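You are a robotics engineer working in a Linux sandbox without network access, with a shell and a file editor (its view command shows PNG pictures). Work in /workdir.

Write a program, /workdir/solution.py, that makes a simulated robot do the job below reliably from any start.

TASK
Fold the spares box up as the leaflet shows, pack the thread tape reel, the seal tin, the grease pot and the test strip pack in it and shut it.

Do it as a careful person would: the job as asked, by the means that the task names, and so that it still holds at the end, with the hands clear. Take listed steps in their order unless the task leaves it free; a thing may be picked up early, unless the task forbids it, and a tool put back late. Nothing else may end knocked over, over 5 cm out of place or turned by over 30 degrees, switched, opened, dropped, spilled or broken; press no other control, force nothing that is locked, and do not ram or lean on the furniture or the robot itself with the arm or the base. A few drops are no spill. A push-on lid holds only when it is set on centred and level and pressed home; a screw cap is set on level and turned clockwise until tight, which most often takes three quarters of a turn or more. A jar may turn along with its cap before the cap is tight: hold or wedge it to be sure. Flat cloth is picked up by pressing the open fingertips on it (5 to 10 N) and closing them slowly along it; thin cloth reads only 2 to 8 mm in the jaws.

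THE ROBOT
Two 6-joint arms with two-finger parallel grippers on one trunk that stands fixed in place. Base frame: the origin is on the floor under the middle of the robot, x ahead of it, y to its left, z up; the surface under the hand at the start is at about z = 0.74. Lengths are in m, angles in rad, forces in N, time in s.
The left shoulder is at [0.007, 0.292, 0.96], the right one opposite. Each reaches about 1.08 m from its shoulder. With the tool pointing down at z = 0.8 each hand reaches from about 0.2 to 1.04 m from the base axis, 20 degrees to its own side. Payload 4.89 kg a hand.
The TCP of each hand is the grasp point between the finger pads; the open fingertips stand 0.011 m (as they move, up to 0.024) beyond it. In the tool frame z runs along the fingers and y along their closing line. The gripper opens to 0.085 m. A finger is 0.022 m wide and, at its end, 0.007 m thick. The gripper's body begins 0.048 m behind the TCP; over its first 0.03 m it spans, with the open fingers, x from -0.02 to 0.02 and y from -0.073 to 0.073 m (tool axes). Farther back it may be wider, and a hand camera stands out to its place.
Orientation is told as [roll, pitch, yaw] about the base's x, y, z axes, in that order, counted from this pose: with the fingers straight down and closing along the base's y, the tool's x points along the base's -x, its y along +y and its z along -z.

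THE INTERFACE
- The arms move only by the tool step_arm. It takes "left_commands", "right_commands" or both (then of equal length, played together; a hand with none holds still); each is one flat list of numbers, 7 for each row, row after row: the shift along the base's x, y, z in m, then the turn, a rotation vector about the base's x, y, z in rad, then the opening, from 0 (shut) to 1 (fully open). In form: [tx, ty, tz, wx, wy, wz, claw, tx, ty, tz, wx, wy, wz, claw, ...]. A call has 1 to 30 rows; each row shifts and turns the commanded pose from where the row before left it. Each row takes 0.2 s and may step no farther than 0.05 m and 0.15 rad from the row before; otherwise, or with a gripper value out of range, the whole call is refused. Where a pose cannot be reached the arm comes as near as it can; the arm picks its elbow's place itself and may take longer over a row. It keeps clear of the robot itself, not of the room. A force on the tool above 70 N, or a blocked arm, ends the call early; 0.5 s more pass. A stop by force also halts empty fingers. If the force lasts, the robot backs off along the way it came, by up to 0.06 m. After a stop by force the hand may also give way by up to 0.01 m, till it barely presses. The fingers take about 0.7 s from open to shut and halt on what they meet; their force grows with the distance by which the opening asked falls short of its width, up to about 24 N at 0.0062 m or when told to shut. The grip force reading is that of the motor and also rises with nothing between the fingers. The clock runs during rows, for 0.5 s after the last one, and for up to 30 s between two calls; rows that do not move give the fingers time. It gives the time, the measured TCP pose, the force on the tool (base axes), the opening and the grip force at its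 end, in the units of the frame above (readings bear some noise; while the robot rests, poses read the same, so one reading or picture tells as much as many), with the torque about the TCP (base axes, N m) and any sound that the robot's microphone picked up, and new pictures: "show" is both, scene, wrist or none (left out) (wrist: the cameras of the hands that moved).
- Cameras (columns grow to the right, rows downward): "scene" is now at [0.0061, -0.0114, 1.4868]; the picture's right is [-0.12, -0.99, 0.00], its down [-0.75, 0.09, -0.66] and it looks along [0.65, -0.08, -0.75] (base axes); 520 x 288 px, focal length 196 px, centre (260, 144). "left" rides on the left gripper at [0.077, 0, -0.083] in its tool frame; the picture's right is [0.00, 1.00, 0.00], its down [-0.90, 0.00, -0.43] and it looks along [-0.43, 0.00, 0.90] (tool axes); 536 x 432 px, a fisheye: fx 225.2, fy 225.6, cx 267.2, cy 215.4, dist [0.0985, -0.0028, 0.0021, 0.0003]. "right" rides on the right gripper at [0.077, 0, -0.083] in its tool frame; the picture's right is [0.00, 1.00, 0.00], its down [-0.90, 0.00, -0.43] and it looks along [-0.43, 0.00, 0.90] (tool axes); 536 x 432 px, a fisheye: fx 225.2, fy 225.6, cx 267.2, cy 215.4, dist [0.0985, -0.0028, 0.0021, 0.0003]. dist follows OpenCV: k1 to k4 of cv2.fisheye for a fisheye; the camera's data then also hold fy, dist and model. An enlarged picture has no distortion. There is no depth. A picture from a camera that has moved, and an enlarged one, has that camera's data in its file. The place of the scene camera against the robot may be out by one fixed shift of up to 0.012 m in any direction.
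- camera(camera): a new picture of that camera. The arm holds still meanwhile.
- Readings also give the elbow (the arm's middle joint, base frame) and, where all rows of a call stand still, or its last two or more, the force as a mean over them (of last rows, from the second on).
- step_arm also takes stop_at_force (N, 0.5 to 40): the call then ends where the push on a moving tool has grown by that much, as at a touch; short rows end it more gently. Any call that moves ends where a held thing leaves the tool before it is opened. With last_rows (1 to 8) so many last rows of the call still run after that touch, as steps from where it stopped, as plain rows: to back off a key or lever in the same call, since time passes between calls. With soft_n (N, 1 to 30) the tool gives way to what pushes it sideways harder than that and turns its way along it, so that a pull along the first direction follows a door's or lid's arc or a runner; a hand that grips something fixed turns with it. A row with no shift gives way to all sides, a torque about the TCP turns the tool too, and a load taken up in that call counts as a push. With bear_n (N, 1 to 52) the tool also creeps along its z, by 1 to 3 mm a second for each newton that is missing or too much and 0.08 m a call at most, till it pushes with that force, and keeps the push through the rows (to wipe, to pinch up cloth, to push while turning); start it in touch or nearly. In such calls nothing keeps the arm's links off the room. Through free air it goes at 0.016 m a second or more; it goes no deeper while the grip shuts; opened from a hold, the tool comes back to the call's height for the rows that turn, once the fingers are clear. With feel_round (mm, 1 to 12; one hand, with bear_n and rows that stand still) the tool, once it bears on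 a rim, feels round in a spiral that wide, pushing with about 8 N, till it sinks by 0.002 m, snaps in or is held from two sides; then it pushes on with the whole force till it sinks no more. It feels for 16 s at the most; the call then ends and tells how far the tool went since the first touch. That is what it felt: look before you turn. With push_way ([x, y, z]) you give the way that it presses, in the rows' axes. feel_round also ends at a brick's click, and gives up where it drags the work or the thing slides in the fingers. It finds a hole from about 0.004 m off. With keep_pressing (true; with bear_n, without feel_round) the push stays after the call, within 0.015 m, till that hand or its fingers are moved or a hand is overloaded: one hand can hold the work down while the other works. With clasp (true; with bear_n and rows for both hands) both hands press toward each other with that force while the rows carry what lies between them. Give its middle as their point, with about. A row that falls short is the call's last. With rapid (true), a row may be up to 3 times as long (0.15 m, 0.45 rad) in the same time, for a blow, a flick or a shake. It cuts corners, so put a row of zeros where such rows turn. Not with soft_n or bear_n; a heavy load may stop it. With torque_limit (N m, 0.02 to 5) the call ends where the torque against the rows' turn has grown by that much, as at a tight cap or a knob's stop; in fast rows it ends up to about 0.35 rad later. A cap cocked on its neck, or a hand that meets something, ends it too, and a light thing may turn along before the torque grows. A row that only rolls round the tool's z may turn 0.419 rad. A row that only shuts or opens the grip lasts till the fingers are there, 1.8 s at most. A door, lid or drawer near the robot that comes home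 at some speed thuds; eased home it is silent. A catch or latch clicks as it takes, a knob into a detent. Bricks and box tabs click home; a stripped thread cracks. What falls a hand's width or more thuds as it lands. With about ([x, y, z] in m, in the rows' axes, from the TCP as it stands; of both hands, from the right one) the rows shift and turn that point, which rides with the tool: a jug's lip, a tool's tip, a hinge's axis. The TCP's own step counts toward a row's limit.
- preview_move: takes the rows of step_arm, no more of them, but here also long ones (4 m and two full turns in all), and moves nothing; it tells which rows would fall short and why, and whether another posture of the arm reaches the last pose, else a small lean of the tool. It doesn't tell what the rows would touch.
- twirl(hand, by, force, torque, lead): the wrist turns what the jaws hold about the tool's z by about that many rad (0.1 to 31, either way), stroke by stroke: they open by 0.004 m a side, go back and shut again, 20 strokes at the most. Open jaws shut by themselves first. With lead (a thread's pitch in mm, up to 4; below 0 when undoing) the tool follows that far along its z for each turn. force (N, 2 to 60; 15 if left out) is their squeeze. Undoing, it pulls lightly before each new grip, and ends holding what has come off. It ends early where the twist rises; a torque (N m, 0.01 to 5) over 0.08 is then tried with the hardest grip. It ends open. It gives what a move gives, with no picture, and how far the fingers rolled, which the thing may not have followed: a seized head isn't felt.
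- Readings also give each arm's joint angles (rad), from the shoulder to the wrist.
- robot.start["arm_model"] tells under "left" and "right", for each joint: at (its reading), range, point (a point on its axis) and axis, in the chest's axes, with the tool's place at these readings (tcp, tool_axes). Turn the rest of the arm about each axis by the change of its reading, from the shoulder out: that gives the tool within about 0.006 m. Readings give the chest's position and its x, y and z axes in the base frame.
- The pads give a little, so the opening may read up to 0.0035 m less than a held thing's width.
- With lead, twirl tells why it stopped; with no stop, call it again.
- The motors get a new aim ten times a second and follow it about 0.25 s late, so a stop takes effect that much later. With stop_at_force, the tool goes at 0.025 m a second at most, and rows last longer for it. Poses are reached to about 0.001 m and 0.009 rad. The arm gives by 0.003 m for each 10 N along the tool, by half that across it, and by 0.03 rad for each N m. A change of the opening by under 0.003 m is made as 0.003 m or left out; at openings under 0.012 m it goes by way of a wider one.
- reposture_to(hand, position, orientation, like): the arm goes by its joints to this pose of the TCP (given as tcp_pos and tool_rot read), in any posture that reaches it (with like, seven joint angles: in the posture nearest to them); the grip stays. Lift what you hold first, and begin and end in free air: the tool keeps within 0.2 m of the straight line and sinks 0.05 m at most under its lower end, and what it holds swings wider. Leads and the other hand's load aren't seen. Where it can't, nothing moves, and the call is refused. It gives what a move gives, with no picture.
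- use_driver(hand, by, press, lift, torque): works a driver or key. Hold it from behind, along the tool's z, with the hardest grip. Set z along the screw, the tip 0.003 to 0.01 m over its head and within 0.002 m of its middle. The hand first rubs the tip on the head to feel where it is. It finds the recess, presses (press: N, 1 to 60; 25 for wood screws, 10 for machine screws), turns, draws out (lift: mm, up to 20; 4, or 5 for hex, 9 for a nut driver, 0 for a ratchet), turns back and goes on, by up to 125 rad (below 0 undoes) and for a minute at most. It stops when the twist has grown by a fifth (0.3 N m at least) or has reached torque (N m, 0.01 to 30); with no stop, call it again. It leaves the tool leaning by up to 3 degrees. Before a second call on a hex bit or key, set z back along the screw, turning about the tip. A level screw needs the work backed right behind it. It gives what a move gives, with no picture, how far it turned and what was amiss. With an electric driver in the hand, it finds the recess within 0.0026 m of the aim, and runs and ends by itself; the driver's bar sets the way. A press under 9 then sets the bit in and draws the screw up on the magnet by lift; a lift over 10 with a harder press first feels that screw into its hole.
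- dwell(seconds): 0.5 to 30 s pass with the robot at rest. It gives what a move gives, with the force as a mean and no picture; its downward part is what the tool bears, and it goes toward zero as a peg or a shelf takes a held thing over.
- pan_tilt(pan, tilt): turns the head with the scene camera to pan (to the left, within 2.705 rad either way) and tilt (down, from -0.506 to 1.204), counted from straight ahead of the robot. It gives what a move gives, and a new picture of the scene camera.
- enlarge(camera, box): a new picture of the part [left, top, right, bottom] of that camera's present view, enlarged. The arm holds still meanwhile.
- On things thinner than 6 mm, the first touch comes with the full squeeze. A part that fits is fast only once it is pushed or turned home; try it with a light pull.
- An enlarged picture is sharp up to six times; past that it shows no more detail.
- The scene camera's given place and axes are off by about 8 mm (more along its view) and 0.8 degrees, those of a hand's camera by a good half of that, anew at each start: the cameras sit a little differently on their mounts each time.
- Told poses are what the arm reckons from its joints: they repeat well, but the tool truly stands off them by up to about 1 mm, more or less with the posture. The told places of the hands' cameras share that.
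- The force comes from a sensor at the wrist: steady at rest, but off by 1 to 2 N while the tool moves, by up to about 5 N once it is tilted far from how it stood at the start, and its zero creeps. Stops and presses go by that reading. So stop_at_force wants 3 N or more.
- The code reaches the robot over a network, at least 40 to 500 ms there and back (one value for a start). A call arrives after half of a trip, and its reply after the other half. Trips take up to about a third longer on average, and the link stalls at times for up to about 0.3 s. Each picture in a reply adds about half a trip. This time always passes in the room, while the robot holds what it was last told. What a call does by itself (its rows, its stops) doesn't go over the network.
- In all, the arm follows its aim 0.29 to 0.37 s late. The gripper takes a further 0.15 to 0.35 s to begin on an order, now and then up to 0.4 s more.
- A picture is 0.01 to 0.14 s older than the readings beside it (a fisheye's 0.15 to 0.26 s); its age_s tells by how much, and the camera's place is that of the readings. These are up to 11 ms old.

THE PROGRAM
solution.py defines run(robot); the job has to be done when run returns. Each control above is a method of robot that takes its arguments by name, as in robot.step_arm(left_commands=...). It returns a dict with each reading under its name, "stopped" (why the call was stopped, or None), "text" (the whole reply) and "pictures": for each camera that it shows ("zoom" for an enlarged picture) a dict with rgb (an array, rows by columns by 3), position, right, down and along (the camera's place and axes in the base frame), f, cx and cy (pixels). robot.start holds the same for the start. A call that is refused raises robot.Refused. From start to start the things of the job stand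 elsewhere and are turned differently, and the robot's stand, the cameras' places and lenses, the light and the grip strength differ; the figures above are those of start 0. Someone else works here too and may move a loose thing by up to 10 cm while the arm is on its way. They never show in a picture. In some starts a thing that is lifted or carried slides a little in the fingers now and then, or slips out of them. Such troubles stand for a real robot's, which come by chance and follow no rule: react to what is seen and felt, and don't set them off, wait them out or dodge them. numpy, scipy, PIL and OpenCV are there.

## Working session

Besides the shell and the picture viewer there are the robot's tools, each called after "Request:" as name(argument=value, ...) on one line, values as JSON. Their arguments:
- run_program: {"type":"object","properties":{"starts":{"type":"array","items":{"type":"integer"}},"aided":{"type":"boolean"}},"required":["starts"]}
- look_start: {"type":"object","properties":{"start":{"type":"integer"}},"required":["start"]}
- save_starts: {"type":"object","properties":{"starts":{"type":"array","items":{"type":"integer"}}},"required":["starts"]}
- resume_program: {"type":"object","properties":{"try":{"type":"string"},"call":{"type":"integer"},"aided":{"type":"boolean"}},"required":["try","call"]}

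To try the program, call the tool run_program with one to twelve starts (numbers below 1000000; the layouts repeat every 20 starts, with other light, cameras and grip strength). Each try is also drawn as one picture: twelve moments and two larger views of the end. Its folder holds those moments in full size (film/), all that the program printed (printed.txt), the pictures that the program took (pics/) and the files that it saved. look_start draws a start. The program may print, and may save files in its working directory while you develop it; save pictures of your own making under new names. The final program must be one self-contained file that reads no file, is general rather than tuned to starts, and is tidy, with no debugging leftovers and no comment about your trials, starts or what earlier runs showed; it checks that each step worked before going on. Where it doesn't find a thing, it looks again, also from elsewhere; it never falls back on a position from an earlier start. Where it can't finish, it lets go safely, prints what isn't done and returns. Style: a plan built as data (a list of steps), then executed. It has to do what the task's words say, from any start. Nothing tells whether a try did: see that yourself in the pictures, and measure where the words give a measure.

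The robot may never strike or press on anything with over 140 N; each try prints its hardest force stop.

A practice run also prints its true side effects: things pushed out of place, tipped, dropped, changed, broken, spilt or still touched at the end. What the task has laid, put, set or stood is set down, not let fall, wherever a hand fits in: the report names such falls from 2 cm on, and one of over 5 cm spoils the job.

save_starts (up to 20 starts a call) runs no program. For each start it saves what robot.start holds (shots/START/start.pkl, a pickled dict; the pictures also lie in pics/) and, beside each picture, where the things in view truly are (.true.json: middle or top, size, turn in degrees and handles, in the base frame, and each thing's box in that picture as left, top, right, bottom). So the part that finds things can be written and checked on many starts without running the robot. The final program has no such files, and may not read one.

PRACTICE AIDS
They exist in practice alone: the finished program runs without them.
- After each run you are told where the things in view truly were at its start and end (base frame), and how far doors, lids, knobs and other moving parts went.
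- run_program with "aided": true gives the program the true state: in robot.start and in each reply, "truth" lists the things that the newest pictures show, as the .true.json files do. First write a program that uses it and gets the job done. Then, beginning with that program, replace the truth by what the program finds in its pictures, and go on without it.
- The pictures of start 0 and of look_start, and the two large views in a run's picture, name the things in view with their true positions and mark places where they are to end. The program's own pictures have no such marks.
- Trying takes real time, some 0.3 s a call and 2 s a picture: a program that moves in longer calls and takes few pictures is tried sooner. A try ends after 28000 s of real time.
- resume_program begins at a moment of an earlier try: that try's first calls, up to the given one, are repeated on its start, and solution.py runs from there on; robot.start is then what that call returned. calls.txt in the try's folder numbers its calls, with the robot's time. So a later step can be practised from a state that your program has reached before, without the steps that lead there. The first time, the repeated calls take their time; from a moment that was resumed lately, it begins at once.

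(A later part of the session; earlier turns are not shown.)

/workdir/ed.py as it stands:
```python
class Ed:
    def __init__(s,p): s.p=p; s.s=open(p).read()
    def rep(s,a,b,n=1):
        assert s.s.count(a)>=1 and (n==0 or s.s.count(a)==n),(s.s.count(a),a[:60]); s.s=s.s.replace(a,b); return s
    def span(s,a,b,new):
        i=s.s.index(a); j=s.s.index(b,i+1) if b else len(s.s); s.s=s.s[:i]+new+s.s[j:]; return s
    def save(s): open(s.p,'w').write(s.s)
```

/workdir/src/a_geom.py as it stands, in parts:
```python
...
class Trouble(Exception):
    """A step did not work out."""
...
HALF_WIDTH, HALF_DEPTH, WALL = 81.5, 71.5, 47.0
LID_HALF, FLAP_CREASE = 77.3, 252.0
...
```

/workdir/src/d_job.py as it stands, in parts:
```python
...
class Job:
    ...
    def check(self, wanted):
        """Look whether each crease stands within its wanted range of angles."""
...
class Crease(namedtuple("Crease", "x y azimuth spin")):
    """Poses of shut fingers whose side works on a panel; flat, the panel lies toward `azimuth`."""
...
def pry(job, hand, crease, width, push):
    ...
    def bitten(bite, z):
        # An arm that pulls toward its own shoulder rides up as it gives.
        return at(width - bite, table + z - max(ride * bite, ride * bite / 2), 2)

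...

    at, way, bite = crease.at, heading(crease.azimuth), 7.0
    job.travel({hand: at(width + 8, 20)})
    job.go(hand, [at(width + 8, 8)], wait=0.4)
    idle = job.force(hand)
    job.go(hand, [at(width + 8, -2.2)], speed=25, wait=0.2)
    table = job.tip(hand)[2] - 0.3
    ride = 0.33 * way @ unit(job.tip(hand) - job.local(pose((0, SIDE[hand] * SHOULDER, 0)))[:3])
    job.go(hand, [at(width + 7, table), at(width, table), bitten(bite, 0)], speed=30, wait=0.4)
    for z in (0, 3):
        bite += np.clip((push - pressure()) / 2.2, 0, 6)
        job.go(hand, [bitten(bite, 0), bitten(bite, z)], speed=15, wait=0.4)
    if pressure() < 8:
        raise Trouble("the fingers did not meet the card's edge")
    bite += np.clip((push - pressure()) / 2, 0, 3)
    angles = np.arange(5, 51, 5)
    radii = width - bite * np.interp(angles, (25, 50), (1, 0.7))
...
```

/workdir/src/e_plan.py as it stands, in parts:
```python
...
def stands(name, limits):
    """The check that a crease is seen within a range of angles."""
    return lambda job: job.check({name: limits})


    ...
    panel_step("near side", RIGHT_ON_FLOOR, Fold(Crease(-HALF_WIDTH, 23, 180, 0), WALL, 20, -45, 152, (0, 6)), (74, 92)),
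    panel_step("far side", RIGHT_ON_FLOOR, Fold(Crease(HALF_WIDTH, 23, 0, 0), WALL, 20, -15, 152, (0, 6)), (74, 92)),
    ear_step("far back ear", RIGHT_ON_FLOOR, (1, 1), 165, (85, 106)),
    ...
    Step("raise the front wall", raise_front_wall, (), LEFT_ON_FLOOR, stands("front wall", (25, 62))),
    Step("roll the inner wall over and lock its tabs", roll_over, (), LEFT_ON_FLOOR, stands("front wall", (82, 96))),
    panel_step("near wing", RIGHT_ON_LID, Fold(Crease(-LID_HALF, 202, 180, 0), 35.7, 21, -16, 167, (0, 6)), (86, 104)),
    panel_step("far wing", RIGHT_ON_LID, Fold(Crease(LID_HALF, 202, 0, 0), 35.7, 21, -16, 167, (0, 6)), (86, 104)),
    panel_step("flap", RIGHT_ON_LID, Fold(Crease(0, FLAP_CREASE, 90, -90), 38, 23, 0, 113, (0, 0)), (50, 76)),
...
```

```bash
cd /workdir && sed -n 290,540p src/d_job.py
```

```text
    return shifted(p, -shortening(opening) * attitude(p)[:, 2])


def roll_over(job):
    """One finger backs the front wall while the other curls the inner wall down over the ears;
    then the left hand presses on the wall top, so that the tabs drop into their slots."""
    def presser(z):
        return pose((55, -70, z), (15, 18), -135)

    job.arms.clicks = 0
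    job.travel({"right": jaws((85, 35), (53, 73))}, height=60)
    job.go("right", [jaws((65, 22), (36, 63)), jaws((30, 25), (1, 66))], speed=60)
    job.go("right", [jaws((5, 33), (-24, 72)), jaws((3, 31), (-29, 61)), jaws((1, 30), (-31, 52)),
                     jaws((0, 27), (-31, 41)), jaws((0, 22), (-29, 29)), jaws((0, 16), (-27, 19))], speed=25, rate=20)
    for _ in range(3):
        # The jaws rise as they shut, which lifts the tabs over the floor.
        job.go("right", [jaws((1, 9), (-25, 9))], speed=15, rate=20, wait=0.4)
        for z, inner in ((12, -19), (15, -14), (19, -7)):
            job.go("right", [jaws((1, z), (inner, z))], speed=10)
        job.go("right", [jaws((1, 15), (-7, 15))], speed=10)
        if job.arms.opening("right") < 13:
            break
        job.go("right", [jaws((3, 15), (-27, 15))], wait=0.6)
    job.held = None
    job.travel({"left": shifted(job.aim("left"), (45, 10, 95))})
    job.go("left", [shifted(presser(85), (15, 60, 0)), presser(66)])
    job.go("left", [presser(36)], speed=25, wait=0.2)
    job.go("right", [jaws((10, 15), (-24, 15))], wait=1.0)
    job.go("right", [jaws((10, 62), (-24, 62))], speed=80)
    job.move({"left": [presser(85), shifted(presser(110), 150 * Y)], "right": [jaws((70, 90), (36, 90))]})
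    job.travel(ASIDE)
    job.box.update(dict.fromkeys(("near side", "far side", "near front ear", "far front ear", "wall top", "inner wall"), 89))


def raise_back_wall(job):
    """Lift the lid by a wing, then push from behind till the back wall stands against the ears."""
    def wing(angle, opening=0.0, back=0.0):
        p = pose((0, HALF_DEPTH, 1.5) + turn(X, angle) @ (-76, 115, 15), (3, 25 - angle), -90, opening)
        return shifted(p, back * attitude(p)[:, 2])

    if job.box["back wall"] < 14:
        job.travel({"left": wing(0, 30, 60)})
        job.go("left", [wing(0, 30)], speed=100)
        job.go("left", [wing(0)], wait=0.8)
        job.go("left", [wing(a) for a in range(5, 56, 5)], rate=30, wait=1.0)
        job.go("left", [wing(a) for a in range(50, 24, -5)], rate=30)
        job.go("left", [wing(25, 30)], wait=0.6)
        job.go("left", [wing(25, 30, 70), BACK.at(200, 150, 30)])
        job.check({"back wall": (14, 32)})
    job.go("left", [BACK.at(200, 150, 30), BACK.at(200, 35, 30), BACK.at(155, 38, 35)])
    job.go("left", BACK.arc((150, 148, 145, 130, 110, 90, 75), (25, 40, 55, 68, 80, 86, 91), 35), speed=120, wait=3)
    job.go("left", BACK.arc((110, 145, 160, 220), (75, 55, 33, 30), 35), speed=150)


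BACK = Crease(0, HALF_DEPTH, 90, -90)


# ------------------------------------------------------------------------------ packing

TRAY = 4.0
GRIP_HEIGHT = 8.0


def find_spare(job, name):
    """Look for a spare where it was last seen, then over the whole right half of the table."""
    def views():
        if name in job.spares:
            yield job.eyes.close_up(job.spares[name].point, 260), job.spares[name].point
        for point in ((620, -350, 0), (800, -350, 0), (620, -50, 0), (450, -350, 0)):
            yield job.eyes.close_up(np.array(point), 330), point
        for point in ((620, -350, 200), (620, -150, 200)):
            job.travel({"right": job.local(pose(point, opening=FULL_OPENING))})
            yield job.eyes.view("right"), point

    for view, point in views():
        seen = find_item(view, ITEMS[name], point, 240, TRAY)
        if seen:
            job.spares[name] = seen
            return seen
    raise Trouble(f"the {name} was not found")


def in_box(job, point):
    """A world point's x and y in the box's frame."""
    return job.local(pose(point))[:2]


def grip_for(job, name):
    """The right hand on a spare: across the pack's width, or where a round thing has most room."""
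    item, seen = ITEMS[name], job.spares[name]
    middle = in_box(job, seen.point)
    others = [in_box(job, other.point) for other in job.spares.values() if other is not seen]
    obstacles = np.vstack([others, 1.15 * EDGES["floor"][0][:, :2]])

    def room(spin):
        tips = middle + np.outer((-1, 1), (item.size[0] / 2 + 15) * heading(spin + 90)[:2])
        return min(np.linalg.norm(obstacles[:, None] - tips, axis=2).min(), 60) - 0.05 * abs(spin - item.spin)

    is_round = item.size[0] == item.size[1]
    spin = max(range(0, 136, 15), key=room) if is_round else 45 + wrap(seen.yaw - job.box["yaw"] - 45, 180)
    return pose((*middle, GRIP_HEIGHT - shortening(item.size[0])), spin=spin)


def opened(p, opening):
    return np.array([*p[:6], opening])


def spot(job, name, point, half):
    """A spare near a point, by the right hand's camera or, where glare spoils that, by the scene camera."""
    return (find_item(job.eyes.view("right"), ITEMS[name], point, half, TRAY)
            or find_item(job.eyes.close_up(point, 220), ITEMS[name], point, half, TRAY))


def sight(job, name):
    """Hover over a spare till it is seen right below the hand."""
    for _ in range(4):
        expected = job.spares[name].point
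        job.travel({"right": opened(shifted(grip_for(job, name), 70 * Z), FULL_OPENING)}, height=70)
        job.go("right", [job.aim("right")], wait=0.2)
        seen = spot(job, name, expected, 110)
        job.spares[name] = seen or find_spare(job, name)
        if seen and np.linalg.norm(seen.point - expected) < 15:
            return grip_for(job, name)
    raise Trouble(f"the {name} was not seen from close by")


def set_down(job):
    """Lower the carried spare till it rests on something, let go and rise."""
    width, above = ITEMS[job.carried].size[0], job.aim("right")
    lowest = GRIP_HEIGHT - TRAY - shortening(width)
    job.go("right", [shifted(above, (lowest - above[2]) * Z)], speed=25, stop_at_force=5)
    free = opened(job.aim("right"), width + 8)
    job.go("right", [free], wait=0.8)
    job.carried = None
    job.go("right", [shifted(free, (75 - free[2]) * Z)], speed=120)


def lies_in_place(job, name, within):
    return np.abs(in_box(job, job.spares[name].point) - ITEMS[name].place).max() < within


def pack(job, name):
    """Take a spare, carry it low over the front wall and set it down on the box's floor."""
    item = ITEMS[name]
    width = item.size[0]

    def carry(path, **how):
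        job.go("right", [opened(p, width - item.squeeze) for p in path], **how)
        gripped = job.arms.opening("right") > width - item.squeeze + 0.8
        job.carried = name if gripped else None
        if not gripped:
            raise Trouble(f"the {name} is not in the hand")

    grip = sight(job, name)
    if lies_in_place(job, name, 6):
        return
    wide = width + (22 if np.linalg.norm(grip[:2]) > 100 else 10)
    job.go("right", [opened(shifted(grip, 60 * Z), wide)], wait=0.6)
    job.go("right", [opened(shifted(grip, 25 * Z), wide)])
    if job.go("right", [opened(grip, wide)], speed=25, stop_at_force=6) and job.tip("right")[2] > grip[2] + 6:
        raise Trouble(f"the fingers came down on something by the {name}")
    carry([grip], wait=1.0)
    carry([shifted(grip, (28 if wide > width + 10 else 60) * Z)], speed=80)
    job.look()
    above = pose((*item.place, grip[2] + 60), spin=item.spin)
    before = shifted(above, (-HALF_DEPTH - 60 - above[1]) * Y)
    carry([before if grip[1] < before[1] else shifted(grip, 60 * Z), above], speed=150, wait=0.4)
    in_hand = find_item(job.eyes.view("right"), item, job.point(*above[:3]), 20, TRAY + 60)
    if in_hand:
        above[:2] -= in_box(job, in_hand.point) - item.place
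    carry([above, shifted(above, -36 * Z)], speed=100)
    set_down(job)
    job.go("right", [opened(job.aim("right"), FULL_OPENING)], wait=0.8)
    job.spares[name] = spot(job, name, job.point(0, 0, 0), 70) or job.spares[name]
    if not lies_in_place(job, name, 6):
        raise Trouble(f"the {name} is not seen at its place in the box")


def count_spares(job):
    """Look into the box once more, and pack again whatever is missing or in the way of the lid."""
    for name in ITEMS:
        job.travel({"right": pose((0, -20, 80), spin=90, opening=FULL_OPENING)})
        job.spares[name] = spot(job, name, job.point(0, 0, 0), 70) or find_spare(job, name)
        if not lies_in_place(job, name, 9):
            pack(job, name)


# ------------------------------------------------------------------------------ shutting

def front_fingers(out, z, tilt):
    """The right hand's two fingers side by side, their inner corners `out` before the box's middle."""
    p = Crease(0, 0, -90, 90).at(out, z, tilt, opening=51)
    return shifted(p, -shortening(51) * attitude(p)[:, 2])


def on_lid(angle, radius):
    return shifted(BACK.arc(radius, [90 + angle], 35 - 0.08 * angle)[0], (0, -0.5, WALL))


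def shut(job):
    """Push the lid over against the right hand, tuck its flap in behind the front wall and press it home."""
    def on_flap(lid, flap, gap=0.0):
        state = {**job.box, "x": 0, "y": 0, "yaw": 0, "back wall": 91, "lid": lid, "flap": flap}
        rot, shift = panel_frames(state)["flap"]
        _, y, z = rot @ (0, FLAP_CREASE + 24, -gap) + shift
        return front_fingers(-y, z, 8)

    job.travel({"right": front_fingers(110, 70, 35)})
    job.box["flap"] = 63
    job.look()
    job.go("right", [front_fingers(90, 39, 35), front_fingers(74, 39, 35)])
    if job.box["lid"] < 20:
        upright = BACK.arc((220, 155, 145, 130, 110, 90, 75), (30, 30, 55, 68, 80, 86, 92), 35)
    else:
        upright = BACK.arc((120, 70, 50, 46, 44), (30, 25, 50, 70, 88), 35)
    job.go("left", upright, speed=90)
    job.go("left", [on_lid(a, 26 + 0.35 * a) for a in (10, 20, 30, 40, 50, 60, 66)], speed=40, wait=0.2)
    job.go("right", [front_fingers(105, 48, 25), front_fingers(110, 80, 8)], speed=60)
    job.box["back wall"] = 91
    job.check({"lid": (58, 74)})
    lid = np.clip(job.box["lid"], 64, 69)
    drift = job.aim("left") - on_lid(lid, 49)
    job.go("right", [on_flap(lid, 62, 14), *(on_flap(lid, a) for a in (62, 75, 90, 108))], speed=30, wait=0.4)
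    job.move({"left": [on_lid(a, 49) + drift for a in (70, 73, 75)],
              "right": [on_flap(71, 107), on_flap(76, 103)]}, speed=15, wait=0.2)
    job.go("right", [front_fingers(67, 57, 8), front_fingers(72, 100, 0), front_fingers(38, 100, 0)], speed=80)
    job.go("right", [front_fingers(38, 82, 0)], speed=40)
    job.move({"left": [on_lid(79, 49) + drift], "right": [front_fingers(40, 45, 0)]}, speed=20, wait=0.4)
    if job.tip("right")[2] + shortening(51) > WALL + CARD + 4:
        raise Trouble("the lid did not go home")
    job.go("left", [shifted(job.aim("left"), (0, 6, 12))], speed=10, wait=6)
    job.go("right", [front_fingers(38, 50, 0), front_fingers(38, 60, 0)], speed=6)
    job.travel(ASIDE, height=100)
    job.move({hand: [ASIDE[hand]] for hand in HANDS}, wait=4)


def check_shut(job):
    """Look whether the lid lies level on the box, with its blue print along the front wall."""
    job.box["flap"] = 87
    job.check({"back wall": (81, 94), "lid": (85, 100)})
    view = job.eyes.close_up(job.point(0, 0, WALL), 200)
    band = view.project(np.array([[job.point(x, -48, WALL + CARD) for x in range(-60, 61, 10)]]))
    printed = np.mean(view.sample(colour_mask(view, (200, 250), 0.15), band) > 0.5) > 0.5
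    if job.box["back wall"] + job.box["lid"] < 176 or not printed:
        raise Trouble("the lid does not lie level on the box")
```

```bash
cd /workdir && cat lg.sh; ./lg.sh 050 6 12 12 200 | head -50
```

```text
#!/bin/sh
# lg.sh run start fromstep tostep
awk -v a=$3 -v b=$4 '/^STEP/{p=($2>=a&&$2<=b)} p' runs/$1_start$2/log.txt | sed 's/^  *//' | cut -c1-${5:-190}
STEP 12 fold the near wing #175 t280
look[0.6, 0.65] #179 at 547 65 0 err -1.3 0.0 -0.2 RFE~84 IW~88
#181 R[-3.2,151.1,7.3] F[0,-3,28] o0.0
#182 R[-3.3,151.1,7.2] F[1,-6,44] o0.0
look[0.54, 0.58] #185 at 547 65 0 err -0.9 -0.1 -0.1 WT~87 IW=86
#188 L[-131.8,186.9,0.5] F[-1,1,12] o0.0
| 189 stopped in row 4 (left hand): the force on the tool passed its limit at 70 N (the readings are from after the stop); the commanded pose is now the measured one
#193 R[-3.1,151.9,7.9] F[0,0,3] o0.0
look[0.49, 0.66] #198 at 547 66 0 err -0.2 -0.7 -0.3 RFE=90(83) FW=89 WT=94(84)
look[0.58, 0.64] #202 at 547 66 0 err -0.4 -0.6 -0.2 LFE~86 RFE~83 WT=94(84)
#204 R[-1.4,151.1,7.1] F[1,-4,30] o0.0
#205 R[-1.5,151.1,7.0] F[3,-7,43] o0.0
look[0.51, 0.57] #208 at 547 66 0 err -0.2 -0.6 -0.2 WT~83
#211 L[-131.2,185.5,0.5] F[-1,-2,9] o0.0
#212 L[-125.6,186.2,0.4] F[-24,1,5] o0.0
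#213 L[-125.5,186.2,0.4] F[-24,1,5] o0.0
#214 L[-124.9,186.7,1.2] F[-21,3,0] o0.0
#215 L[-110.9,186.0,26.2] F[-8,1,3] o0.0
look[0.5, 0.56] #220 at 547 66 -1 err -1.5 0.7 0.1 LW=24
#222 L[-63.2,202.1,8.8] F[-2,0,2] o0.0
look[0.5, 0.53] #226 at 547 67 -1 err -0.2 -0.7 0.3 LW=98
```

```bash
cd /workdir && ls runs/050_start6; grep -n -E "^ *18[6-9]|^ *19[0-3]" runs/050_start6/calls.txt | cut -c1-600; cat dbg.py | head -80
```

```text
calls.txt
film
film.png
log.txt
looks.pkl
pics
printed.txt
solution.py
states.pkl
186:186 296.0 s step_arm
187:187 297.4 s step_arm
188:188 299.1 s step_arm
189:189 300.5 s step_arm
190:190 302.3 s step_arm
191:191 304.5 s step_arm
192:192 309.0 s step_arm
193:193 310.8 s step_arm

# ---- debug wrapper
import pickle, base64
SH={'near side':'LS','far side':'RS','near front ear':'LFE','far front ear':'RFE','near back ear':'LBE','far back ear':'RBE','front wall':'FW','wall top':'WT','inner wall':'IW','back wall':'BW','lid':'LID','near wing':'LW','far wing':'RW','flap':'FL'}
def tname(n): return 'spares box '+n.replace('near','left').replace('far','right').replace('wing','lid wing').replace('flap','lid flap')
PREV={}; WATCH=[]; LOG=[]; LOOKS=[]; STATES={}
def log(*a): LOG.append(' '.join(map(str,a))); open('log.txt','w').write('\n'.join(LOG)+'\n')
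class Spy:
    def __init__(s,rb): s.rb=rb; s.start=rb.start; s.Refused=rb.Refused; s.T={}; s.n=FIRST_CALL; s.t=0; s.seen={}
    def __getattr__(s,k):
        def f(**kw):
            r=getattr(s.rb,k)(**kw); s.n+=1; s.t=r.get('t',s.t)
            for t in r.get('truth',[]): s.T[t['name']]=t; s.seen[t['name']]=s.n
            if k=='step_arm':
                for l in r['text'].split('\n'):
                    if not l.startswith(('stops so','t:','left_','right_','chest','head','left joints','right joints')): log('   |',s.n,l[:160])
            return r
        return f
def truth(job):
    T=job.arms.robot.T
    if 'spares box' not in T: return None
    b=T['spares box']; return {'x':b['centre'][0]*1000,'y':b['centre'][1]*1000,'yaw':b['yaw'],'floor':0,**{n:T[tname(n)]['now'] if job.arms.robot.seen.get(tname(n),-9)>job.arms.robot.n-4 else job.box[n]+1e-7 for n in SH}}
def compare(job,tag):
    t,b=truth(job),job.box
    if not t: log(f"  {tag} #{job.arms.robot.n} {b['x']:.1f} {b['y']:.1f} {b['yaw']:.1f}",*[f"{k}={b[n]:.0f}" for n,k in SH.items() if abs(b[n])>3]); return
    log(f"  {tag} #{job.arms.robot.n} at {t['x']:.0f} {t['y']:.0f} {t['yaw']:.0f} err {b['x']-t['x']:.1f} {b['y']-t['y']:.1f} {b['yaw']-t['yaw']:.1f}",*[f"{k}{'~' if t[n]==b[n]+1e-7 else '='}{t[n]:.0f}"+(f"({b[n]:.0f})" if abs(b[n]-t[n])>3.5 else '') for n,k in SH.items() if abs(t[n]-PREV.get(n,0))>2.5 or abs(b[n]-t[n])>7]); PREV.update(t)
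def ser(job): return dict(box=job.box,errors={k:c.error for k,c in job.eyes.cameras.items()},casts={k:c.cast for k,c in job.eyes.cameras.items()},aims=job.arms.aims,spares={k:tuple(v) for k,v in job.spares.items()},bends=job.bends,goal=job.goal,held=job.held and tuple(job.held))
_fit=fit_box; SHARES=[]
def fit_box(*a,**k):
    r=_fit(*a,**k); SHARES.append(round(float(r[1]),2)); return r
_look=Job.look
def look(job,*c):
    before=pickle.loads(pickle.dumps(ser(job))); n=job.arms.robot.n; SHARES.clear()
    try: _look(job,*c)
    finally:
        compare(job,f'look{SHARES}'); t=truth(job); LOOKS.append(dict(n=n,before=before,creases=c,truth=t)); pickle.dump(LOOKS,open('looks.pkl','wb'))
        if OVERRIDE and t:
            bad=[k for k in t if abs(t[k]-job.box[k])>(3 if k in('x','y','yaw') else 6)]
            if bad: log('   OVERRIDE',bad)
            job.box.update({k:t[k] for k in [*bad,*c]})
Job.look=look
_follow=Arms.follow
def follow(s,paths,**k):
    try: return _follow(s,paths,**k)
    finally:
        j=JOB[0]; o=[(f"{h[0].upper()}{np.round(j.tip(h),1).tolist()} F{np.round(j.force(h)).astype(int).tolist()} o{s.opening(h):.1f}"+(f"g{s.reply[h+'_grip_force']:.0f}" if s.opening(h)>3 else '')).replace(', ',',') for h in paths if np.linalg.norm(j.force(h))>3 or np.linalg.norm(j.tip(h)-j.aim(h)[:3])>3 or abs(s.opening(h)-s.aim(h)[6])>.7]
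        if WATCH and s.robot.T:
            T=s.robot.T; b=in_box(j,np.array(T['spares box']['centre'])*1000); o.append(f"box{b[0]:.0f},{b[1]:.0f}"); o+=[f"{SH[n]}={T[tname(n)]['now']:.0f}" for n in WATCH if s.robot.seen.get(tname(n))==s.robot.n]
        if o: log('     ',f'#{s.robot.n}',*o)
Arms.follow=follow
_carry=carry_out; JOB=[]
def carry_out(job,step):
    i=PLAN.index(step); rb=job.arms.robot; STATES[i]=(rb.n,pickle.dumps(ser(job))); pickle.dump(STATES,open('states.pkl','wb'))
    log(f'STEP {i} {step.title} #{rb.n} t{rb.t:.0f}'); SHARES.clear(); WATCH[:]=('back wall','lid','flap')*(step.action is shut); ok=_carry(job,step)
    if not step.check: compare(job,f'end{SHARES}')
    if step.action is pack and step.arguments[0] in rb.T:
        n=step.arguments[0]; t=rb.T[n]; p=np.array(t['centre'])*1000-TABLE; log('  item',np.round(job.local(pose(p))[:3]),'tilt',t['tilt'],'yaw',t['yaw'],'seen err',np.round(job.spares[n].point-p)[:2])
    return ok
def run(robot):
    job=Job.__new__(Job); JOB.append(job); job.__init__(Spy(robot))
    if STATE:
        st=pickle.loads(base64.b64decode(STATE)); job.box=st['box']; job.arms.aims=st['aims']; job.bends=st['bends']; job.goal=st['goal']; job.held=st['held'] and Hold(*st['held']); job.spares={k:Sighting(*v) for k,v in st['spares'].items()}
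        for k,e in st['errors'].items(): job.eyes.cameras[k].error[:]=e; job.eyes.cameras[k].cast=st['casts'][k]
    for step in PLAN[FIRST:LAST]:
        if not carry_out(job,step): print('FAILED',step.title); return
    print('done',round(job.arms.robot.t))
```

View /workdir/runs/050_start6/film.png

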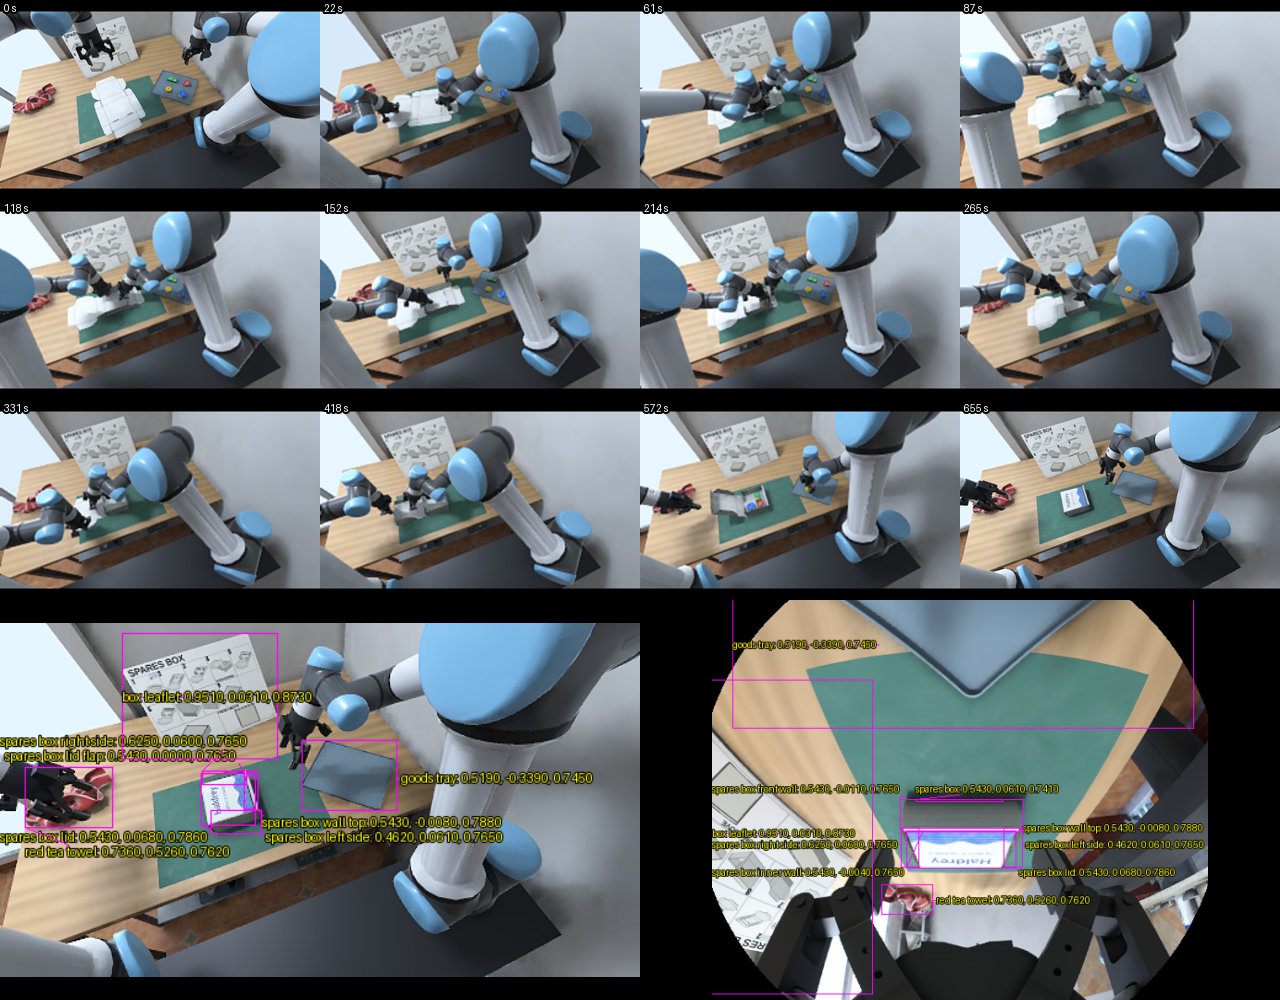

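```bash
cd /workdir; for s in 5 4 14 6; do echo "== $s"; ./lg.sh 050 $s 3 4 150; done
```

```text
== 5
STEP 3 fold the near side #29 t31
look[0.81, 0.82] #33 at 680 -6 -1 err 0.0 -0.5 0.9
#35 R[-2.8,-25.6,8.2] F[-1,-2,34] o0.0
#36 R[-2.8,-25.7,8.3] F[0,-1,44] o0.0
look[0.82, 0.84] #39 at 680 -5 -1 err -0.1 -1.4 0.9
#42 L[-148.8,-23.6,-0.5] F[-2,1,4] o0.0
#43 L[-139.7,-23.2,-0.4] F[-15,0,3] o0.0
#44 L[-139.6,-23.1,-0.5] F[-21,0,4] o0.0
#45 L[-138.3,-23.0,0.7] F[-18,0,0] o0.0
#46 L[-123.3,-23.2,34.9] F[-11,1,6] o0.0
look[0.46, 0.51] #51 at 682 -6 -1 err -0.4 -0.7 0.7 LS=22
#53 L[-65.4,21.7,22.2] F[-5,0,8] o0.0
look[0.36, 0.4] #57 at 682 -5 -1 err -1.3 -1.4 0.6 LS=84 LFE=-8(0) LBE=-8(0)
STEP 4 fold the far side #57 t73
#61 L[137.0,8.2,-0.3] F[17,0,1] o0.0
#62 L[136.7,8.5,-0.4] F[20,0,0] o0.0
#63 L[136.5,8.3,2.4] F[21,2,0] o0.0
#68 L[-2.8,298.3,170.7] F[1,-1,1] o84.8g0
look[0.57, 0.79] #74 at 678 -6 0 err -0.3 -0.9 0.3 RS~6 LFE=-8(0) LBE~0
look[0.74, 0.76] #78 at 678 -6 0 err 0.2 -0.9 0.4 LFE=-8(0) LBE=-8(0)
#80 R[-3.4,-24.9,8.3] F[0,0,34] o0.0
#81 R[-3.6,-25.0,8.3] F[0,0,44] o0.0
look[0.67, 0.7] #84 at 678 -6 0 err 0.1 -0.5 0.4 LFE=-8(0) LBE=-8(0)
#88 L[137.3,8.0,0.2] F[20,0,2] o0.0
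#89 L[137.2,8.1,0.1] F[21,1,2] o0.0
#90 L[136.7,8.2,2.7] F[21,1,2] o0.0
#91 L[120.6,7.8,31.3] F[7,2,2] o0.0
#92 L[139.0,7.0,31.7] F[0,0,0] o0.0
look[0.59, 0.6] #96 at 677 -6 0 err -1.2 -0.7 0.9 RS=24 LFE=-8(0) LBE=-8(0)
#98 L[64.2,22.7,23.3] F[8,1,6] o0.0
look[0.64, 0.63] #102 at 676 -6 1 err -1.0 -1.0 -0.1 RS=84 LFE=-8(0) RFE=-8(0) LBE=-8(0) RBE=-8(0)
== 4
STEP 3 fold the near side #29 t34
look[0.86, 0.88] #33 at 626 70 1 err 0.2 -0.2 -0.1
#35 R[-2.0,-25.4,8.0] F[0,-1,36] o0.0
#36 R[-2.0,-25.4,7.9] F[1,0,44] o0.0
look[0.83, 0.84] #39 at 626 70 1 err 0.1 -0.1 -0.1
#42 L[-147.2,-21.0,-0.1] F[0,2,6] o0.0
#43 L[-139.2,-22.2,0.1] F[-17,-1,3] o0.0
#44 L[-139.0,-22.1,0.0] F[-20,0,3] o0.0
#45 L[-139.0,-22.1,1.2] F[-19,0,0] o0.0
#46 L[-122.8,-22.3,35.7] F[-10,0,6] o0.0
look[0.51, 0.53] #51 at 627 70 1 err -0.3 -0.5 -0.0 LS=22
#53 L[-64.6,23.0,21.3] F[-8,0,7] o0.0
look[0.45, 0.44] #57 at 627 70 0 err 0.4 -0.2 0.8 LS=85 LFE=-11(0) LBE=-11(0)
STEP 4 fold the far side #57 t79
#60 L[148.3,8.1,0.1] F[1,1,3] o0.0
#61 L[138.0,8.7,0.1] F[15,0,1] o0.0
#62 L[137.7,8.9,0.1] F[19,2,1] o0.0
#63 L[137.2,9.0,2.5] F[19,1,-1] o0.0
#69 R[-4.2,-26.5,8.5] F[-1,-1,5] o0.0
look[0.52, 0.71] #74 at 625 69 1 err 0.2 -0.1 0.4 RS~3 LFE=-11(0) LBE~0
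look[0.64, 0.67] #78 at 625 69 1 err 0.1 0.1 0.4 RS=6 LFE=-11(0) LBE=-11(0)
#80 R[-2.1,-25.4,8.2] F[0,-2,36] o0.0
#81 R[-2.1,-25.4,8.2] F[-1,-3,47] o0.0
look[0.6, 0.63] #84 at 625 69 1 err 0.2 0.4 0.5 LFE=-11(0) LBE=-11(0)
#87 L[147.8,8.2,0.0] F[-1,2,5] o0.0
#88 L[138.3,8.3,0.5] F[16,-1,1] o0.0
#89 L[137.2,9.3,0.2] F[21,1,2] o0.0
#90 L[136.7,9.4,2.4] F[21,2,2] o0.0
#91 L[121.7,9.4,30.2] F[8,3,2] o0.0
look[0.68, 0.69] #96 at 623 69 2 err 0.3 0.3 -0.0 RS=23 LFE=-11(0) LBE=-11(0)
#98 L[66.1,23.9,23.7] F[6,1,7] o0.0
look[0.63, 0.65] #102 at 623 69 2 err 0.4 0.3 -0.0 RS=82 LFE=-11(0) RFE=-3 LBE=-11(0) RBE=-3
== 14
STEP 3 fold the near side #29 t29
look[0.86, 0.87] #33 at 547 84 0 err -0.3 0.6 0.2
#35 R[-1.9,-25.2,8.3] F[-2,-4,35] o0.0
#36 R[-1.9,-25.2,8.2] F[0,-1,44] o0.0
look[0.82, 0.83] #39 at 547 84 0 err -0.4 0.7 0.0
#42 L[-148.5,-23.0,0.2] F[-1,1,6] o0.0
#43 L[-138.8,-22.8,0.4] F[-12,0,2] o0.0
#44 L[-138.4,-22.6,0.4] F[-20,-2,1] o0.0
#45 L[-137.9,-22.5,2.9] F[-20,-1,0] o0.0
#46 L[-123.3,-22.4,34.8] F[-10,2,6] o0.0
look[0.56, 0.62] #51 at 548 84 0 err -0.3 0.5 -0.1 LS=21
#53 L[-65.4,22.6,22.2] F[-5,1,9] o0.0
look[0.48, 0.49] #57 at 548 84 0 err -0.0 0.4 -0.1 LS=84 LFE=-9(0) LBE=-9(0)
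STEP 4 fold the far side #57 t70
#60 L[147.3,7.4,0.1] F[-1,1,4] o0.0
#61 L[137.7,7.5,0.4] F[15,0,2] o0.0
#62 L[137.4,7.6,0.3] F[21,1,2] o0.0
#63 L[136.9,8.1,2.3] F[20,1,0] o0.0
#64 L[123.7,8.2,33.2] F[12,2,5] o0.0
look[0.62, 0.66] #69 at 545 84 1 err 1.0 0.6 -0.6 RS=20 LFE=-9(0) LBE=-9(0)
#71 L[65.0,22.4,23.4] F[6,1,8] o0.0
look[0.61, 0.61] #75 at 545 84 1 err 0.9 0.6 -0.6 RS=83 LFE=-9(0) RFE=-5(0) LBE=-9(0) RBE=-5(0)
== 6
STEP 3 fold the near side #29 t33
look[0.9, 0.9] #33 at 552 63 0 err -0.8 -0.6 -0.2
#35 R[-1.9,-25.6,8.0] F[1,-1,36] o0.0
#36 R[-1.9,-25.6,8.0] F[1,-2,45] o0.0
look[0.84, 0.85] #39 at 552 63 0 err -0.7 -0.5 -0.2
#42 L[-146.6,-22.3,0.7] F[-2,2,8] o0.0
#43 L[-138.2,-22.5,0.7] F[-20,-1,5] o0.0
#44 L[-138.2,-22.5,0.7] F[-20,-1,4] o0.0
#45 L[-138.0,-22.3,1.7] F[-20,-1,0] o0.0
#46 L[-122.7,-22.5,36.0] F[-10,1,4] o0.0
look[0.6, 0.61] #51 at 552 63 0 err -0.3 -0.7 -0.4 LS=22
#53 L[-64.6,22.8,21.0] F[-9,1,8] o0.0
look[0.44, 0.46] #57 at 552 63 0 err 0.1 -1.8 -0.5 LS=85 LFE=-12(0) LBE=-12(0)
STEP 4 fold the far side #57 t76
#60 L[148.4,7.7,0.9] F[0,0,6] o0.0
#61 L[139.5,8.2,0.8] F[16,-1,1] o0.0
#62 L[138.7,8.6,0.9] F[19,1,2] o0.0
#63 L[138.1,9.0,2.8] F[19,1,0] o0.0
#64 L[124.5,9.2,34.0] F[11,3,5] o0.0
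look[0.56, 0.63] #69 at 550 64 0 err 0.9 -1.3 0.2 RS=20 LFE=-12(0) LBE=-12(0)
#71 L[65.8,22.9,24.1] F[4,-1,9] o0.0
look[0.49, 0.54] #75 at 550 64 0 err 0.4 -1.2 0.2 RS=82 LFE=-12(0) RFE=-4 LBE=-12(0) RBE=-4
```

```bash
cd /workdir && ./lg.sh 050 4 13 14 150; cat runs/050_start5/printed.txt
```

```text
STEP 13 fold the far wing #229 t376
#232 L[132.0,187.1,-0.2] F[-2,-1,6] o0.0
#233 L[124.4,189.4,0.1] F[20,2,1] o0.0
#234 L[124.3,189.4,0.1] F[21,3,2] o0.0
#235 L[123.9,189.6,1.8] F[21,4,0] o0.0
#241 R[-3.7,149.0,7.8] F[-1,0,5] o0.0
look[0.47, 0.67] #246 at 621 71 2 err -0.4 0.6 -0.1 RFE=90(83) FW=89 WT=90(81) RW=8
look[0.62, 0.67] #250 at 621 71 2 err -0.0 0.7 0.0 LFE~93 RFE~82 WT=90(81)
#252 R[-1.8,149.8,7.5] F[1,-3,31] o0.0
#253 R[-1.8,149.8,7.5] F[0,-5,41] o0.0
look[0.58, 0.61] #256 at 621 72 2 err -0.1 -0.2 0.0 WT~80
#259 L[132.3,187.7,-0.2] F[0,1,4] o0.0
#260 L[124.2,189.1,0.5] F[20,2,3] o0.0
#261 L[123.9,189.4,0.2] F[23,3,4] o0.0
#262 L[123.0,189.6,2.5] F[22,3,2] o0.0
#263 L[110.6,188.3,22.4] F[8,1,3] o0.0
look[0.61, 0.62] #268 at 620 72 3 err 0.5 -0.2 -0.2 RW=24
#270 L[64.0,204.4,10.4] F[1,1,3] o0.0
look[0.57, 0.61] #274 at 620 72 3 err 0.3 0.0 -0.2 RW=96
STEP 14 fold the flap #274 t453
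#277 L[-1.2,310.9,0.0] F[-2,2,7] o0.0
#278 L[-0.7,301.5,0.1] F[-2,17,4] o0.0
#279 L[-0.4,301.1,0.0] F[-3,23,4] o0.0
#280 L[-0.5,301.3,1.8] F[0,23,0] o0.0
#281 L[-0.3,290.2,27.6] F[-2,14,8] o0.0
look[0.47, 0.52] #286 at 620 71 2 err 0.2 0.2 0.7 FL=20(16)
#288 L[-0.8,256.0,28.2] F[0,3,2] o0.0
look[0.39, 0.41] #292 at 620 71 2 err 0.4 0.4 0.9 FL=62(112)
#296 R[-0.5,150.1,7.9] F[-1,0,5] o0.0
look[0.48, 0.55] #301 at 621 71 2 err -0.3 0.9 0.8 LFE=90(94) RFE=90(81) FW=89 WT=90(79)
fold the far side: the card's edge slipped off the fingers
done 640
```

```bash
cd /workdir && for s in 5 4; do ./lg.sh 050 $s 16 21 130; done
```

```text
STEP 16 pack the seal tin #291 t451
#303 R[159.8,-463.0,5.6] F[0,0,0] o46.0g20
#304 R[159.9,-463.1,33.5] F[1,0,0] o46.0g21
look[0.48, 0.5] #307 at 667 -5 1 err 0.8 0.6 0.2 LFE~93 RFE~84 WT~85 LW=92(96)
#308 R[-32.5,-26.2,66.2] F[1,0,0] o46.0g21
#310 R[-31.4,-27.5,30.4] F[1,0,0] o46.0g20
| 311 stopped in row 6 (right hand): the force on the tool changed by as much as was asked; the commanded pose now lies on the row
#311 R[-31.5,-27.6,4.4] F[0,0,0] o46.0g21
#312 R[-31.5,-27.6,4.4] F[0,0,0] o54.8g0
#313 R[-31.9,-28.0,75.6] F[0,1,0] o54.8g0
end[0.48, 0.5] #315 at 667 -5 1 err 0.8 0.6 0.2 LFE=90 RFE=90(84) WT=91(85) LW~96
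item [-32. -27.  12.] tilt 0 yaw 20.0 seen err [ 1. -2.]
STEP 17 pack the test strip pack #315 t488
#325 R[154.8,-356.7,7.2] F[1,0,0] o35.5g7
#326 R[154.8,-356.6,35.2] F[1,0,-1] o35.5g8
look[0.51, 0.53] #329 at 667 -5 1 err 1.0 0.6 0.3 LFE~94 FW~87 WT~85 LW=92(96)
#330 R[32.7,-19.9,67.5] F[1,-1,0] o35.5g7
#332 R[33.3,-22.1,32.3] F[1,1,0] o35.5g7
| 333 stopped in row 6 (right hand): the force on the tool changed by as much as was asked; the commanded pose now lies on the row
#333 R[33.7,-21.9,6.0] F[0,0,1] o35.5g6
end[0.51, 0.53] #337 at 667 -5 1 err 1.0 0.6 0.3 LFE=90(94) FW=89 WT=91(85) LW~96 RW~93
item [ 33. -21.  11.] tilt 0 yaw -88.0 seen err [ 0. -0.]
STEP 18 pack the thread tape reel #337 t520
#347 R[67.2,-468.8,5.0] F[1,0,0] o52.0g21
#348 R[66.7,-468.6,33.1] F[1,0,-1] o52.0g21
look[0.54, 0.57] #351 at 667 -5 1 err 1.0 0.9 0.2 LFE~94 RFE~84 FW~86 WT~86 LW=92(97) RW=96
#352 R[-30.1,27.9,65.1] F[0,0,0] o52.0g20
#354 R[-28.3,28.6,29.1] F[1,0,0] o52.0g21
| 355 stopped in row 6 (right hand): the force on the tool changed by as much as was asked; the commanded pose now lies on the row
#355 R[-27.9,28.5,3.9] F[1,-1,0] o52.0g21
end[0.54, 0.57] #359 at 667 -5 1 err 1.0 0.9 0.2 LFE=90(94) FW=89 WT=91(86) RW~93
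item [-28.  30.  11.] tilt 0 yaw 5.0 seen err [-0. -2.]
STEP 19 pack the grease pot #359 t552
#369 R[61.2,-369.1,5.9] F[0,0,0] o39.5g17
#370 R[60.8,-368.9,33.6] F[1,0,-1] o39.5g17
look[0.52, 0.54] #373 at 667 -5 1 err 1.0 0.9 0.2 LFE~94 RFE=90(84) WT~86 RW=96
#374 R[34.3,29.1,66.6] F[1,0,-1] o39.3g20
#376 R[34.6,28.2,30.5] F[1,0,0] o39.3g20
| 377 stopped in row 6 (right hand): the force on the tool changed by as much as was asked; the commanded pose now lies on the row
#377 R[34.2,28.1,4.8] F[1,0,1] o39.3g20
end[0.52, 0.54] #381 at 667 -5 1 err 1.0 0.9 0.2 WT=91(86) LW~97
item [34. 28. 12.] tilt 0 yaw 9.0 seen err [-0. -0.]
STEP 20 count the spares #381 t584
end[] #390 at 667 -5 1 err 1.0 0.9 0.2 LFE=90(94) RW~93
STEP 21 shut the lid #390 t591
#391 box-1,-1 LID=0 FL=64
look[0.44, 0.48] #394 at 667 -5 1 err 0.9 0.4 0.3 RFE=90(82) LW=92 RW=96
#395 box-1,1 LID=0 FL=64
#396 box-1,-0 BW=90 LID=4
#397 L[0.6,37.0,65.3] F[0,3,4] o0.0 box0,-1 BW=91 LID=64 FL=64
#398 box0,-2 BW=91 LID=63 FL=64
look[0.38, 0.51] #401 at 668 -7 1 err -1.0 -0.3 1.0 LFE~94 RFE~82 RBE=95(91) BW=91 LID=63
#402 R[-0.0,-65.8,76.9] F[1,-3,1] o51.2g0 box1,0 BW=90 LID=65 FL=104
#403 L[1.9,36.6,60.0] F[-1,4,11] o0.0 box1,0 BW=91 LID=76 FL=101
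#404 box1,-1 BW=91 LID=82 FL=96
#405 box1,-1 BW=91 LID=82 FL=96
#406 L[1.8,34.3,53.5] F[0,0,4] o0.0 box1,-1 BW=90 LID=92 FL=88
#408 box1,-1 BW=89 LID=93 FL=87
#409 box1,-1 BW=89 LID=93 FL=87
#410 box1,-1 LID=93 FL=87
#411 box1,-1 LID=93 FL=87
look[0.44, 0.57] #414 at 668 -8 1 err -0.9 0.8 0.2 RS~94 LFE=90(96) RFE=90(82) RBE~90 BW~88 LID=93 FL=87
STEP 16 pack the seal tin #327 t546
#339 R[-54.8,-360.2,5.0] F[0,0,1] o45.9g19
#340 R[-54.9,-360.0,33.1] F[1,0,0] o45.9g20
look[0.42, 0.43] #343 at 619 72 3 err -2.2 1.2 -0.0 RFE~82 WT~78
#344 R[-32.2,-26.8,64.9] F[0,0,0] o45.9g20
#346 R[-31.1,-25.7,28.9] F[1,0,1] o45.9g20
| 347 stopped in row 6 (right hand): the force on the tool changed by as much as was asked; the commanded pose now lies on the row
#347 R[-31.4,-25.8,3.7] F[0,0,1] o45.9g19
#348 R[-31.4,-25.8,3.7] F[0,-1,1] o54.8g0
#349 R[-31.6,-25.9,74.9] F[0,0,0] o54.8g0
end[0.42, 0.43] #351 at 619 72 3 err -2.2 1.2 -0.0 RFE=90(82) WT=90(78)
item [-31. -26.  12.] tilt 0 yaw 161.0 seen err [-0. -1.]
STEP 17 pack the test strip pack #351 t584
#361 R[-34.8,-464.4,6.4] F[1,0,1] o35.6g11
#362 R[-34.9,-464.3,34.3] F[1,0,0] o35.6g11
look[0.4, 0.46] #365 at 619 72 3 err -0.8 2.1 -0.0 LFE~97 RFE~82 FW~86 WT~79
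#366 R[32.6,-20.9,66.8] F[0,0,0] o35.6g11
#368 R[32.2,-21.7,30.3] F[0,0,0] o35.6g11
| 369 stopped in row 6 (right hand): the force on the tool changed by as much as was asked; the commanded pose now lies on the row
#369 R[32.3,-21.7,5.1] F[0,-1,1] o35.6g10
end[0.4, 0.46] #373 at 619 72 3 err -0.8 2.1 -0.0 LFE=90(97) RFE=90(82) FW=89(86) WT=90(79)
item [ 33. -22.  11.] tilt 0 yaw 93.0 seen err [-1.  1.]
STEP 18 pack the thread tape reel #373 t619
#383 R[43.7,-347.9,5.1] F[0,-1,1] o51.2g18
#384 R[43.7,-348.1,33.3] F[0,0,0] o51.2g19
look[0.44, 0.46] #387 at 619 72 3 err -0.3 2.2 0.1 LFE~96 RFE=90(82) WT~79
#388 R[-29.0,27.4,64.7] F[0,-1,0] o51.2g18
#390 R[-29.4,28.0,29.2] F[0,0,0] o51.2g18
| 391 stopped in row 6 (right hand): the force on the tool changed by as much as was asked; the commanded pose now lies on the row
#391 R[-29.4,28.3,3.8] F[0,0,0] o51.2g18
end[0.44, 0.46] #395 at 619 72 3 err -0.3 2.2 0.1 LFE=90(96) RFE~82 WT=90(79)
item [-29.  28.  11.] tilt 0 yaw -169.0 seen err [-0.  0.]
STEP 19 pack the grease pot #395 t652
#405 R[56.2,-446.6,6.7] F[0,0,1] o39.3g19
#406 R[55.7,-446.5,34.5] F[0,0,0] o39.3g18
look[0.43, 0.45] #409 at 619 72 3 err -0.2 2.2 0.0 LFE~96 FW~86 WT~79
#410 R[34.9,27.6,65.8] F[0,-1,0] o39.3g19
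#412 R[33.3,31.6,30.2] F[0,-1,0] o39.3g18
| 413 stopped in row 6 (right hand): the force on the tool changed by as much as was asked; the commanded pose now lies on the row
#413 R[34.3,31.3,5.6] F[1,0,1] o39.3g19
end[0.43, 0.45] #417 at 619 72 3 err -0.2 2.2 0.0 RFE=90(82) FW=89(86) WT=90(79)
item [34. 31. 12.] tilt 0 yaw -168.0 seen err [-0. -1.]
STEP 20 count the spares #417 t686
end[] #426 at 619 72 3 err -0.2 2.2 0.0 LFE=90(96) RFE=90(82) WT=90(79)
STEP 21 shut the lid #426 t695
#427 box0,-2 LID=0 FL=61
look[0.34, 0.41] #430 at 619 72 3 err -0.4 0.2 0.1 LFE=90(98) RFE=90(81) WT=90(79)
#431 box0,-0 LID=0 FL=61
#432 box0,-0 BW=90 LID=4
#433 box0,-2 BW=91 LID=65 FL=61
#434 box0,-3 BW=91 LID=64 FL=61
look[0.37, 0.54] #437 at 619 69 3 err -0.6 0.9 0.3 LFE~98 RFE~81 LBE=94 WT=90(79) BW=91 LID=64
#438 R[-0.2,-65.8,77.3] F[1,-3,1] o51.2g0 box1,-1 BW=90 LID=65 FL=103
#439 L[0.9,36.4,60.2] F[-2,4,10] o0.0 R[-0.7,-72.6,49.1] F[1,-3,0] o51.2g0 box1,-1 BW=91 LID=77 FL=99
#440 box-0,-2 BW=91 LID=84 FL=95
#441 box-0,-2 BW=91 LID=84 FL=95
#442 L[0.6,34.2,54.1] F[-1,0,3] o0.0 box-0,-2 BW=90 LID=92 FL=88
#444 box-0,-2 BW=89 LID=94 FL=86
#445 box-0,-2 BW=88 LID=94 FL=86
#446 box-0,-2 LID=94 FL=86
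#447 box-0,-2 LID=94 FL=86
look[0.39, 0.58] #450 at 618 68 3 err -0.5 2.4 0.0 LS~93 LFE=90(98) RFE=90(81) LBE~92 WT=90(79) LID=94(89) FL=86
```

```bash
cd /workdir; for d in runs/046_start* runs/050_start*; do echo "$d: $(awk '/^STEP/{s=$2} /heard/{printf "[%s] %s; ", s, $0}' $d/log.txt | tr -s ' ')"; done; ./lg.sh 050 4 11 11 140
```

```text
runs/046_start1: [11] | 169 heard: click, click; 
runs/046_start14: [11] | 167 heard: click, click; 
runs/046_start17: [11] | 161 heard: click, click; 
runs/046_start2: [11] | 169 heard: click, click; 
runs/046_start3: [11] | 168 heard: click, click; 
runs/046_start5: [11] | 195 heard: click, click; [17] | 326 heard: crack; 
runs/050_start14: [11] | 169 heard: click, click; 
runs/050_start4: [11] | 194 heard: click, click; 
runs/050_start5: [11] | 194 heard: click, click; 
runs/050_start6: [11] | 168 heard: click, click; 
STEP 11 roll the inner wall over and lock its tabs #183 t291
#184 R[-28.7,-139.3,51.7] F[-1,-1,3] o50.2g0
#185 R[-29.2,-85.3,42.9] F[0,-2,4] o50.2g0
#186 R[-27.6,-57.5,35.0] F[-3,-5,37] o30.0g12
#187 R[-27.4,-59.0,16.4] F[3,-1,16] o27.1g9
#188 R[-28.6,-63.1,12.1] F[4,-1,1] o19.5g3
#190 R[-29.8,-68.3,14.7] F[2,4,-7] o9.2g7
#191 R[-29.7,-68.5,15.3] F[-2,1,0] o9.2g7
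| 194 heard: click, click
#194 L[56.6,-68.0,51.5] F[-9,4,32] o0.0
look[0.54, 0.63] #201 at 621 71 1 err -0.2 0.1 0.6 LS~88 RS=89 LFE=90 RFE=90(85) FW=89 WT=91(87) IW=88
```

```bash
cd /workdir && cat > /tmp/e.py <<'EOF'
import sys; sys.path.insert(0,'/workdir')
from ed import Ed
Ed('src/d_job.py').rep('bitten(bite, 0)], speed=30, wait=0.4)','bitten(bite, 0)], speed=15, wait=0.4)')\
 .rep('    job.arms.clicks = 0\n','')\
 .rep('''def raise_back_wall(job):''','''def check_locked(job):
    job.check({"front wall": (82, 96)})
    if job.arms.clicks < 2:
        raise Trouble("the two tabs were not heard to click home")


def raise_back_wall(job):''').save()
Ed('src/e_plan.py').rep('LEFT_ON_FLOOR, stands("front wall", (82, 96)))','LEFT_ON_FLOOR, check_locked)')\
 .rep('Crease(HALF_WIDTH, 23, 0, 0), WALL, 20','Crease(HALF_WIDTH, 23, 0, 0), WALL, 24')\
 .rep('Crease(LID_HALF, 202, 0, 0), 35.7, 21','Crease(LID_HALF, 202, 0, 0), 35.7, 25').save()
EOF
python3 /tmp/e.py && cat mk.py && python3 mk.py dbg
```

```text
"""mk.py final | mk.py dbg [override=0/1] [last=N] [resume=RUNDIR:STEP] [extra=file]"""
import sys,glob,pickle,base64,py_compile
src=''.join(open(f).read() for f in sorted(glob.glob('src/*.py'))); o=dict(a.split('=') for a in sys.argv[2:])
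if sys.argv[1]=='dbg':
    first,call,state=0,0,None
    if 'resume' in o:
        d,first=o['resume'].split(':'); first=int(first); call,st=pickle.load(open(glob.glob(f'runs/{d}*/states.pkl')[0],'rb'))[first]; state=base64.b64encode(st); print('resume call',call); first=int(o.get('first',first))
    src+=f"\nOVERRIDE={o.get('override',0)}; FIRST={first}; LAST={o.get('last',None)}; FIRST_CALL={call}; STATE={state!r}\n"+open('dbg.py').read()+(open(o['extra']).read() if 'extra' in o else '')
open('solution.py','w').write(src); py_compile.compile('solution.py',doraise=True); print(src.count('\n'),'lines')
1223 lines
```

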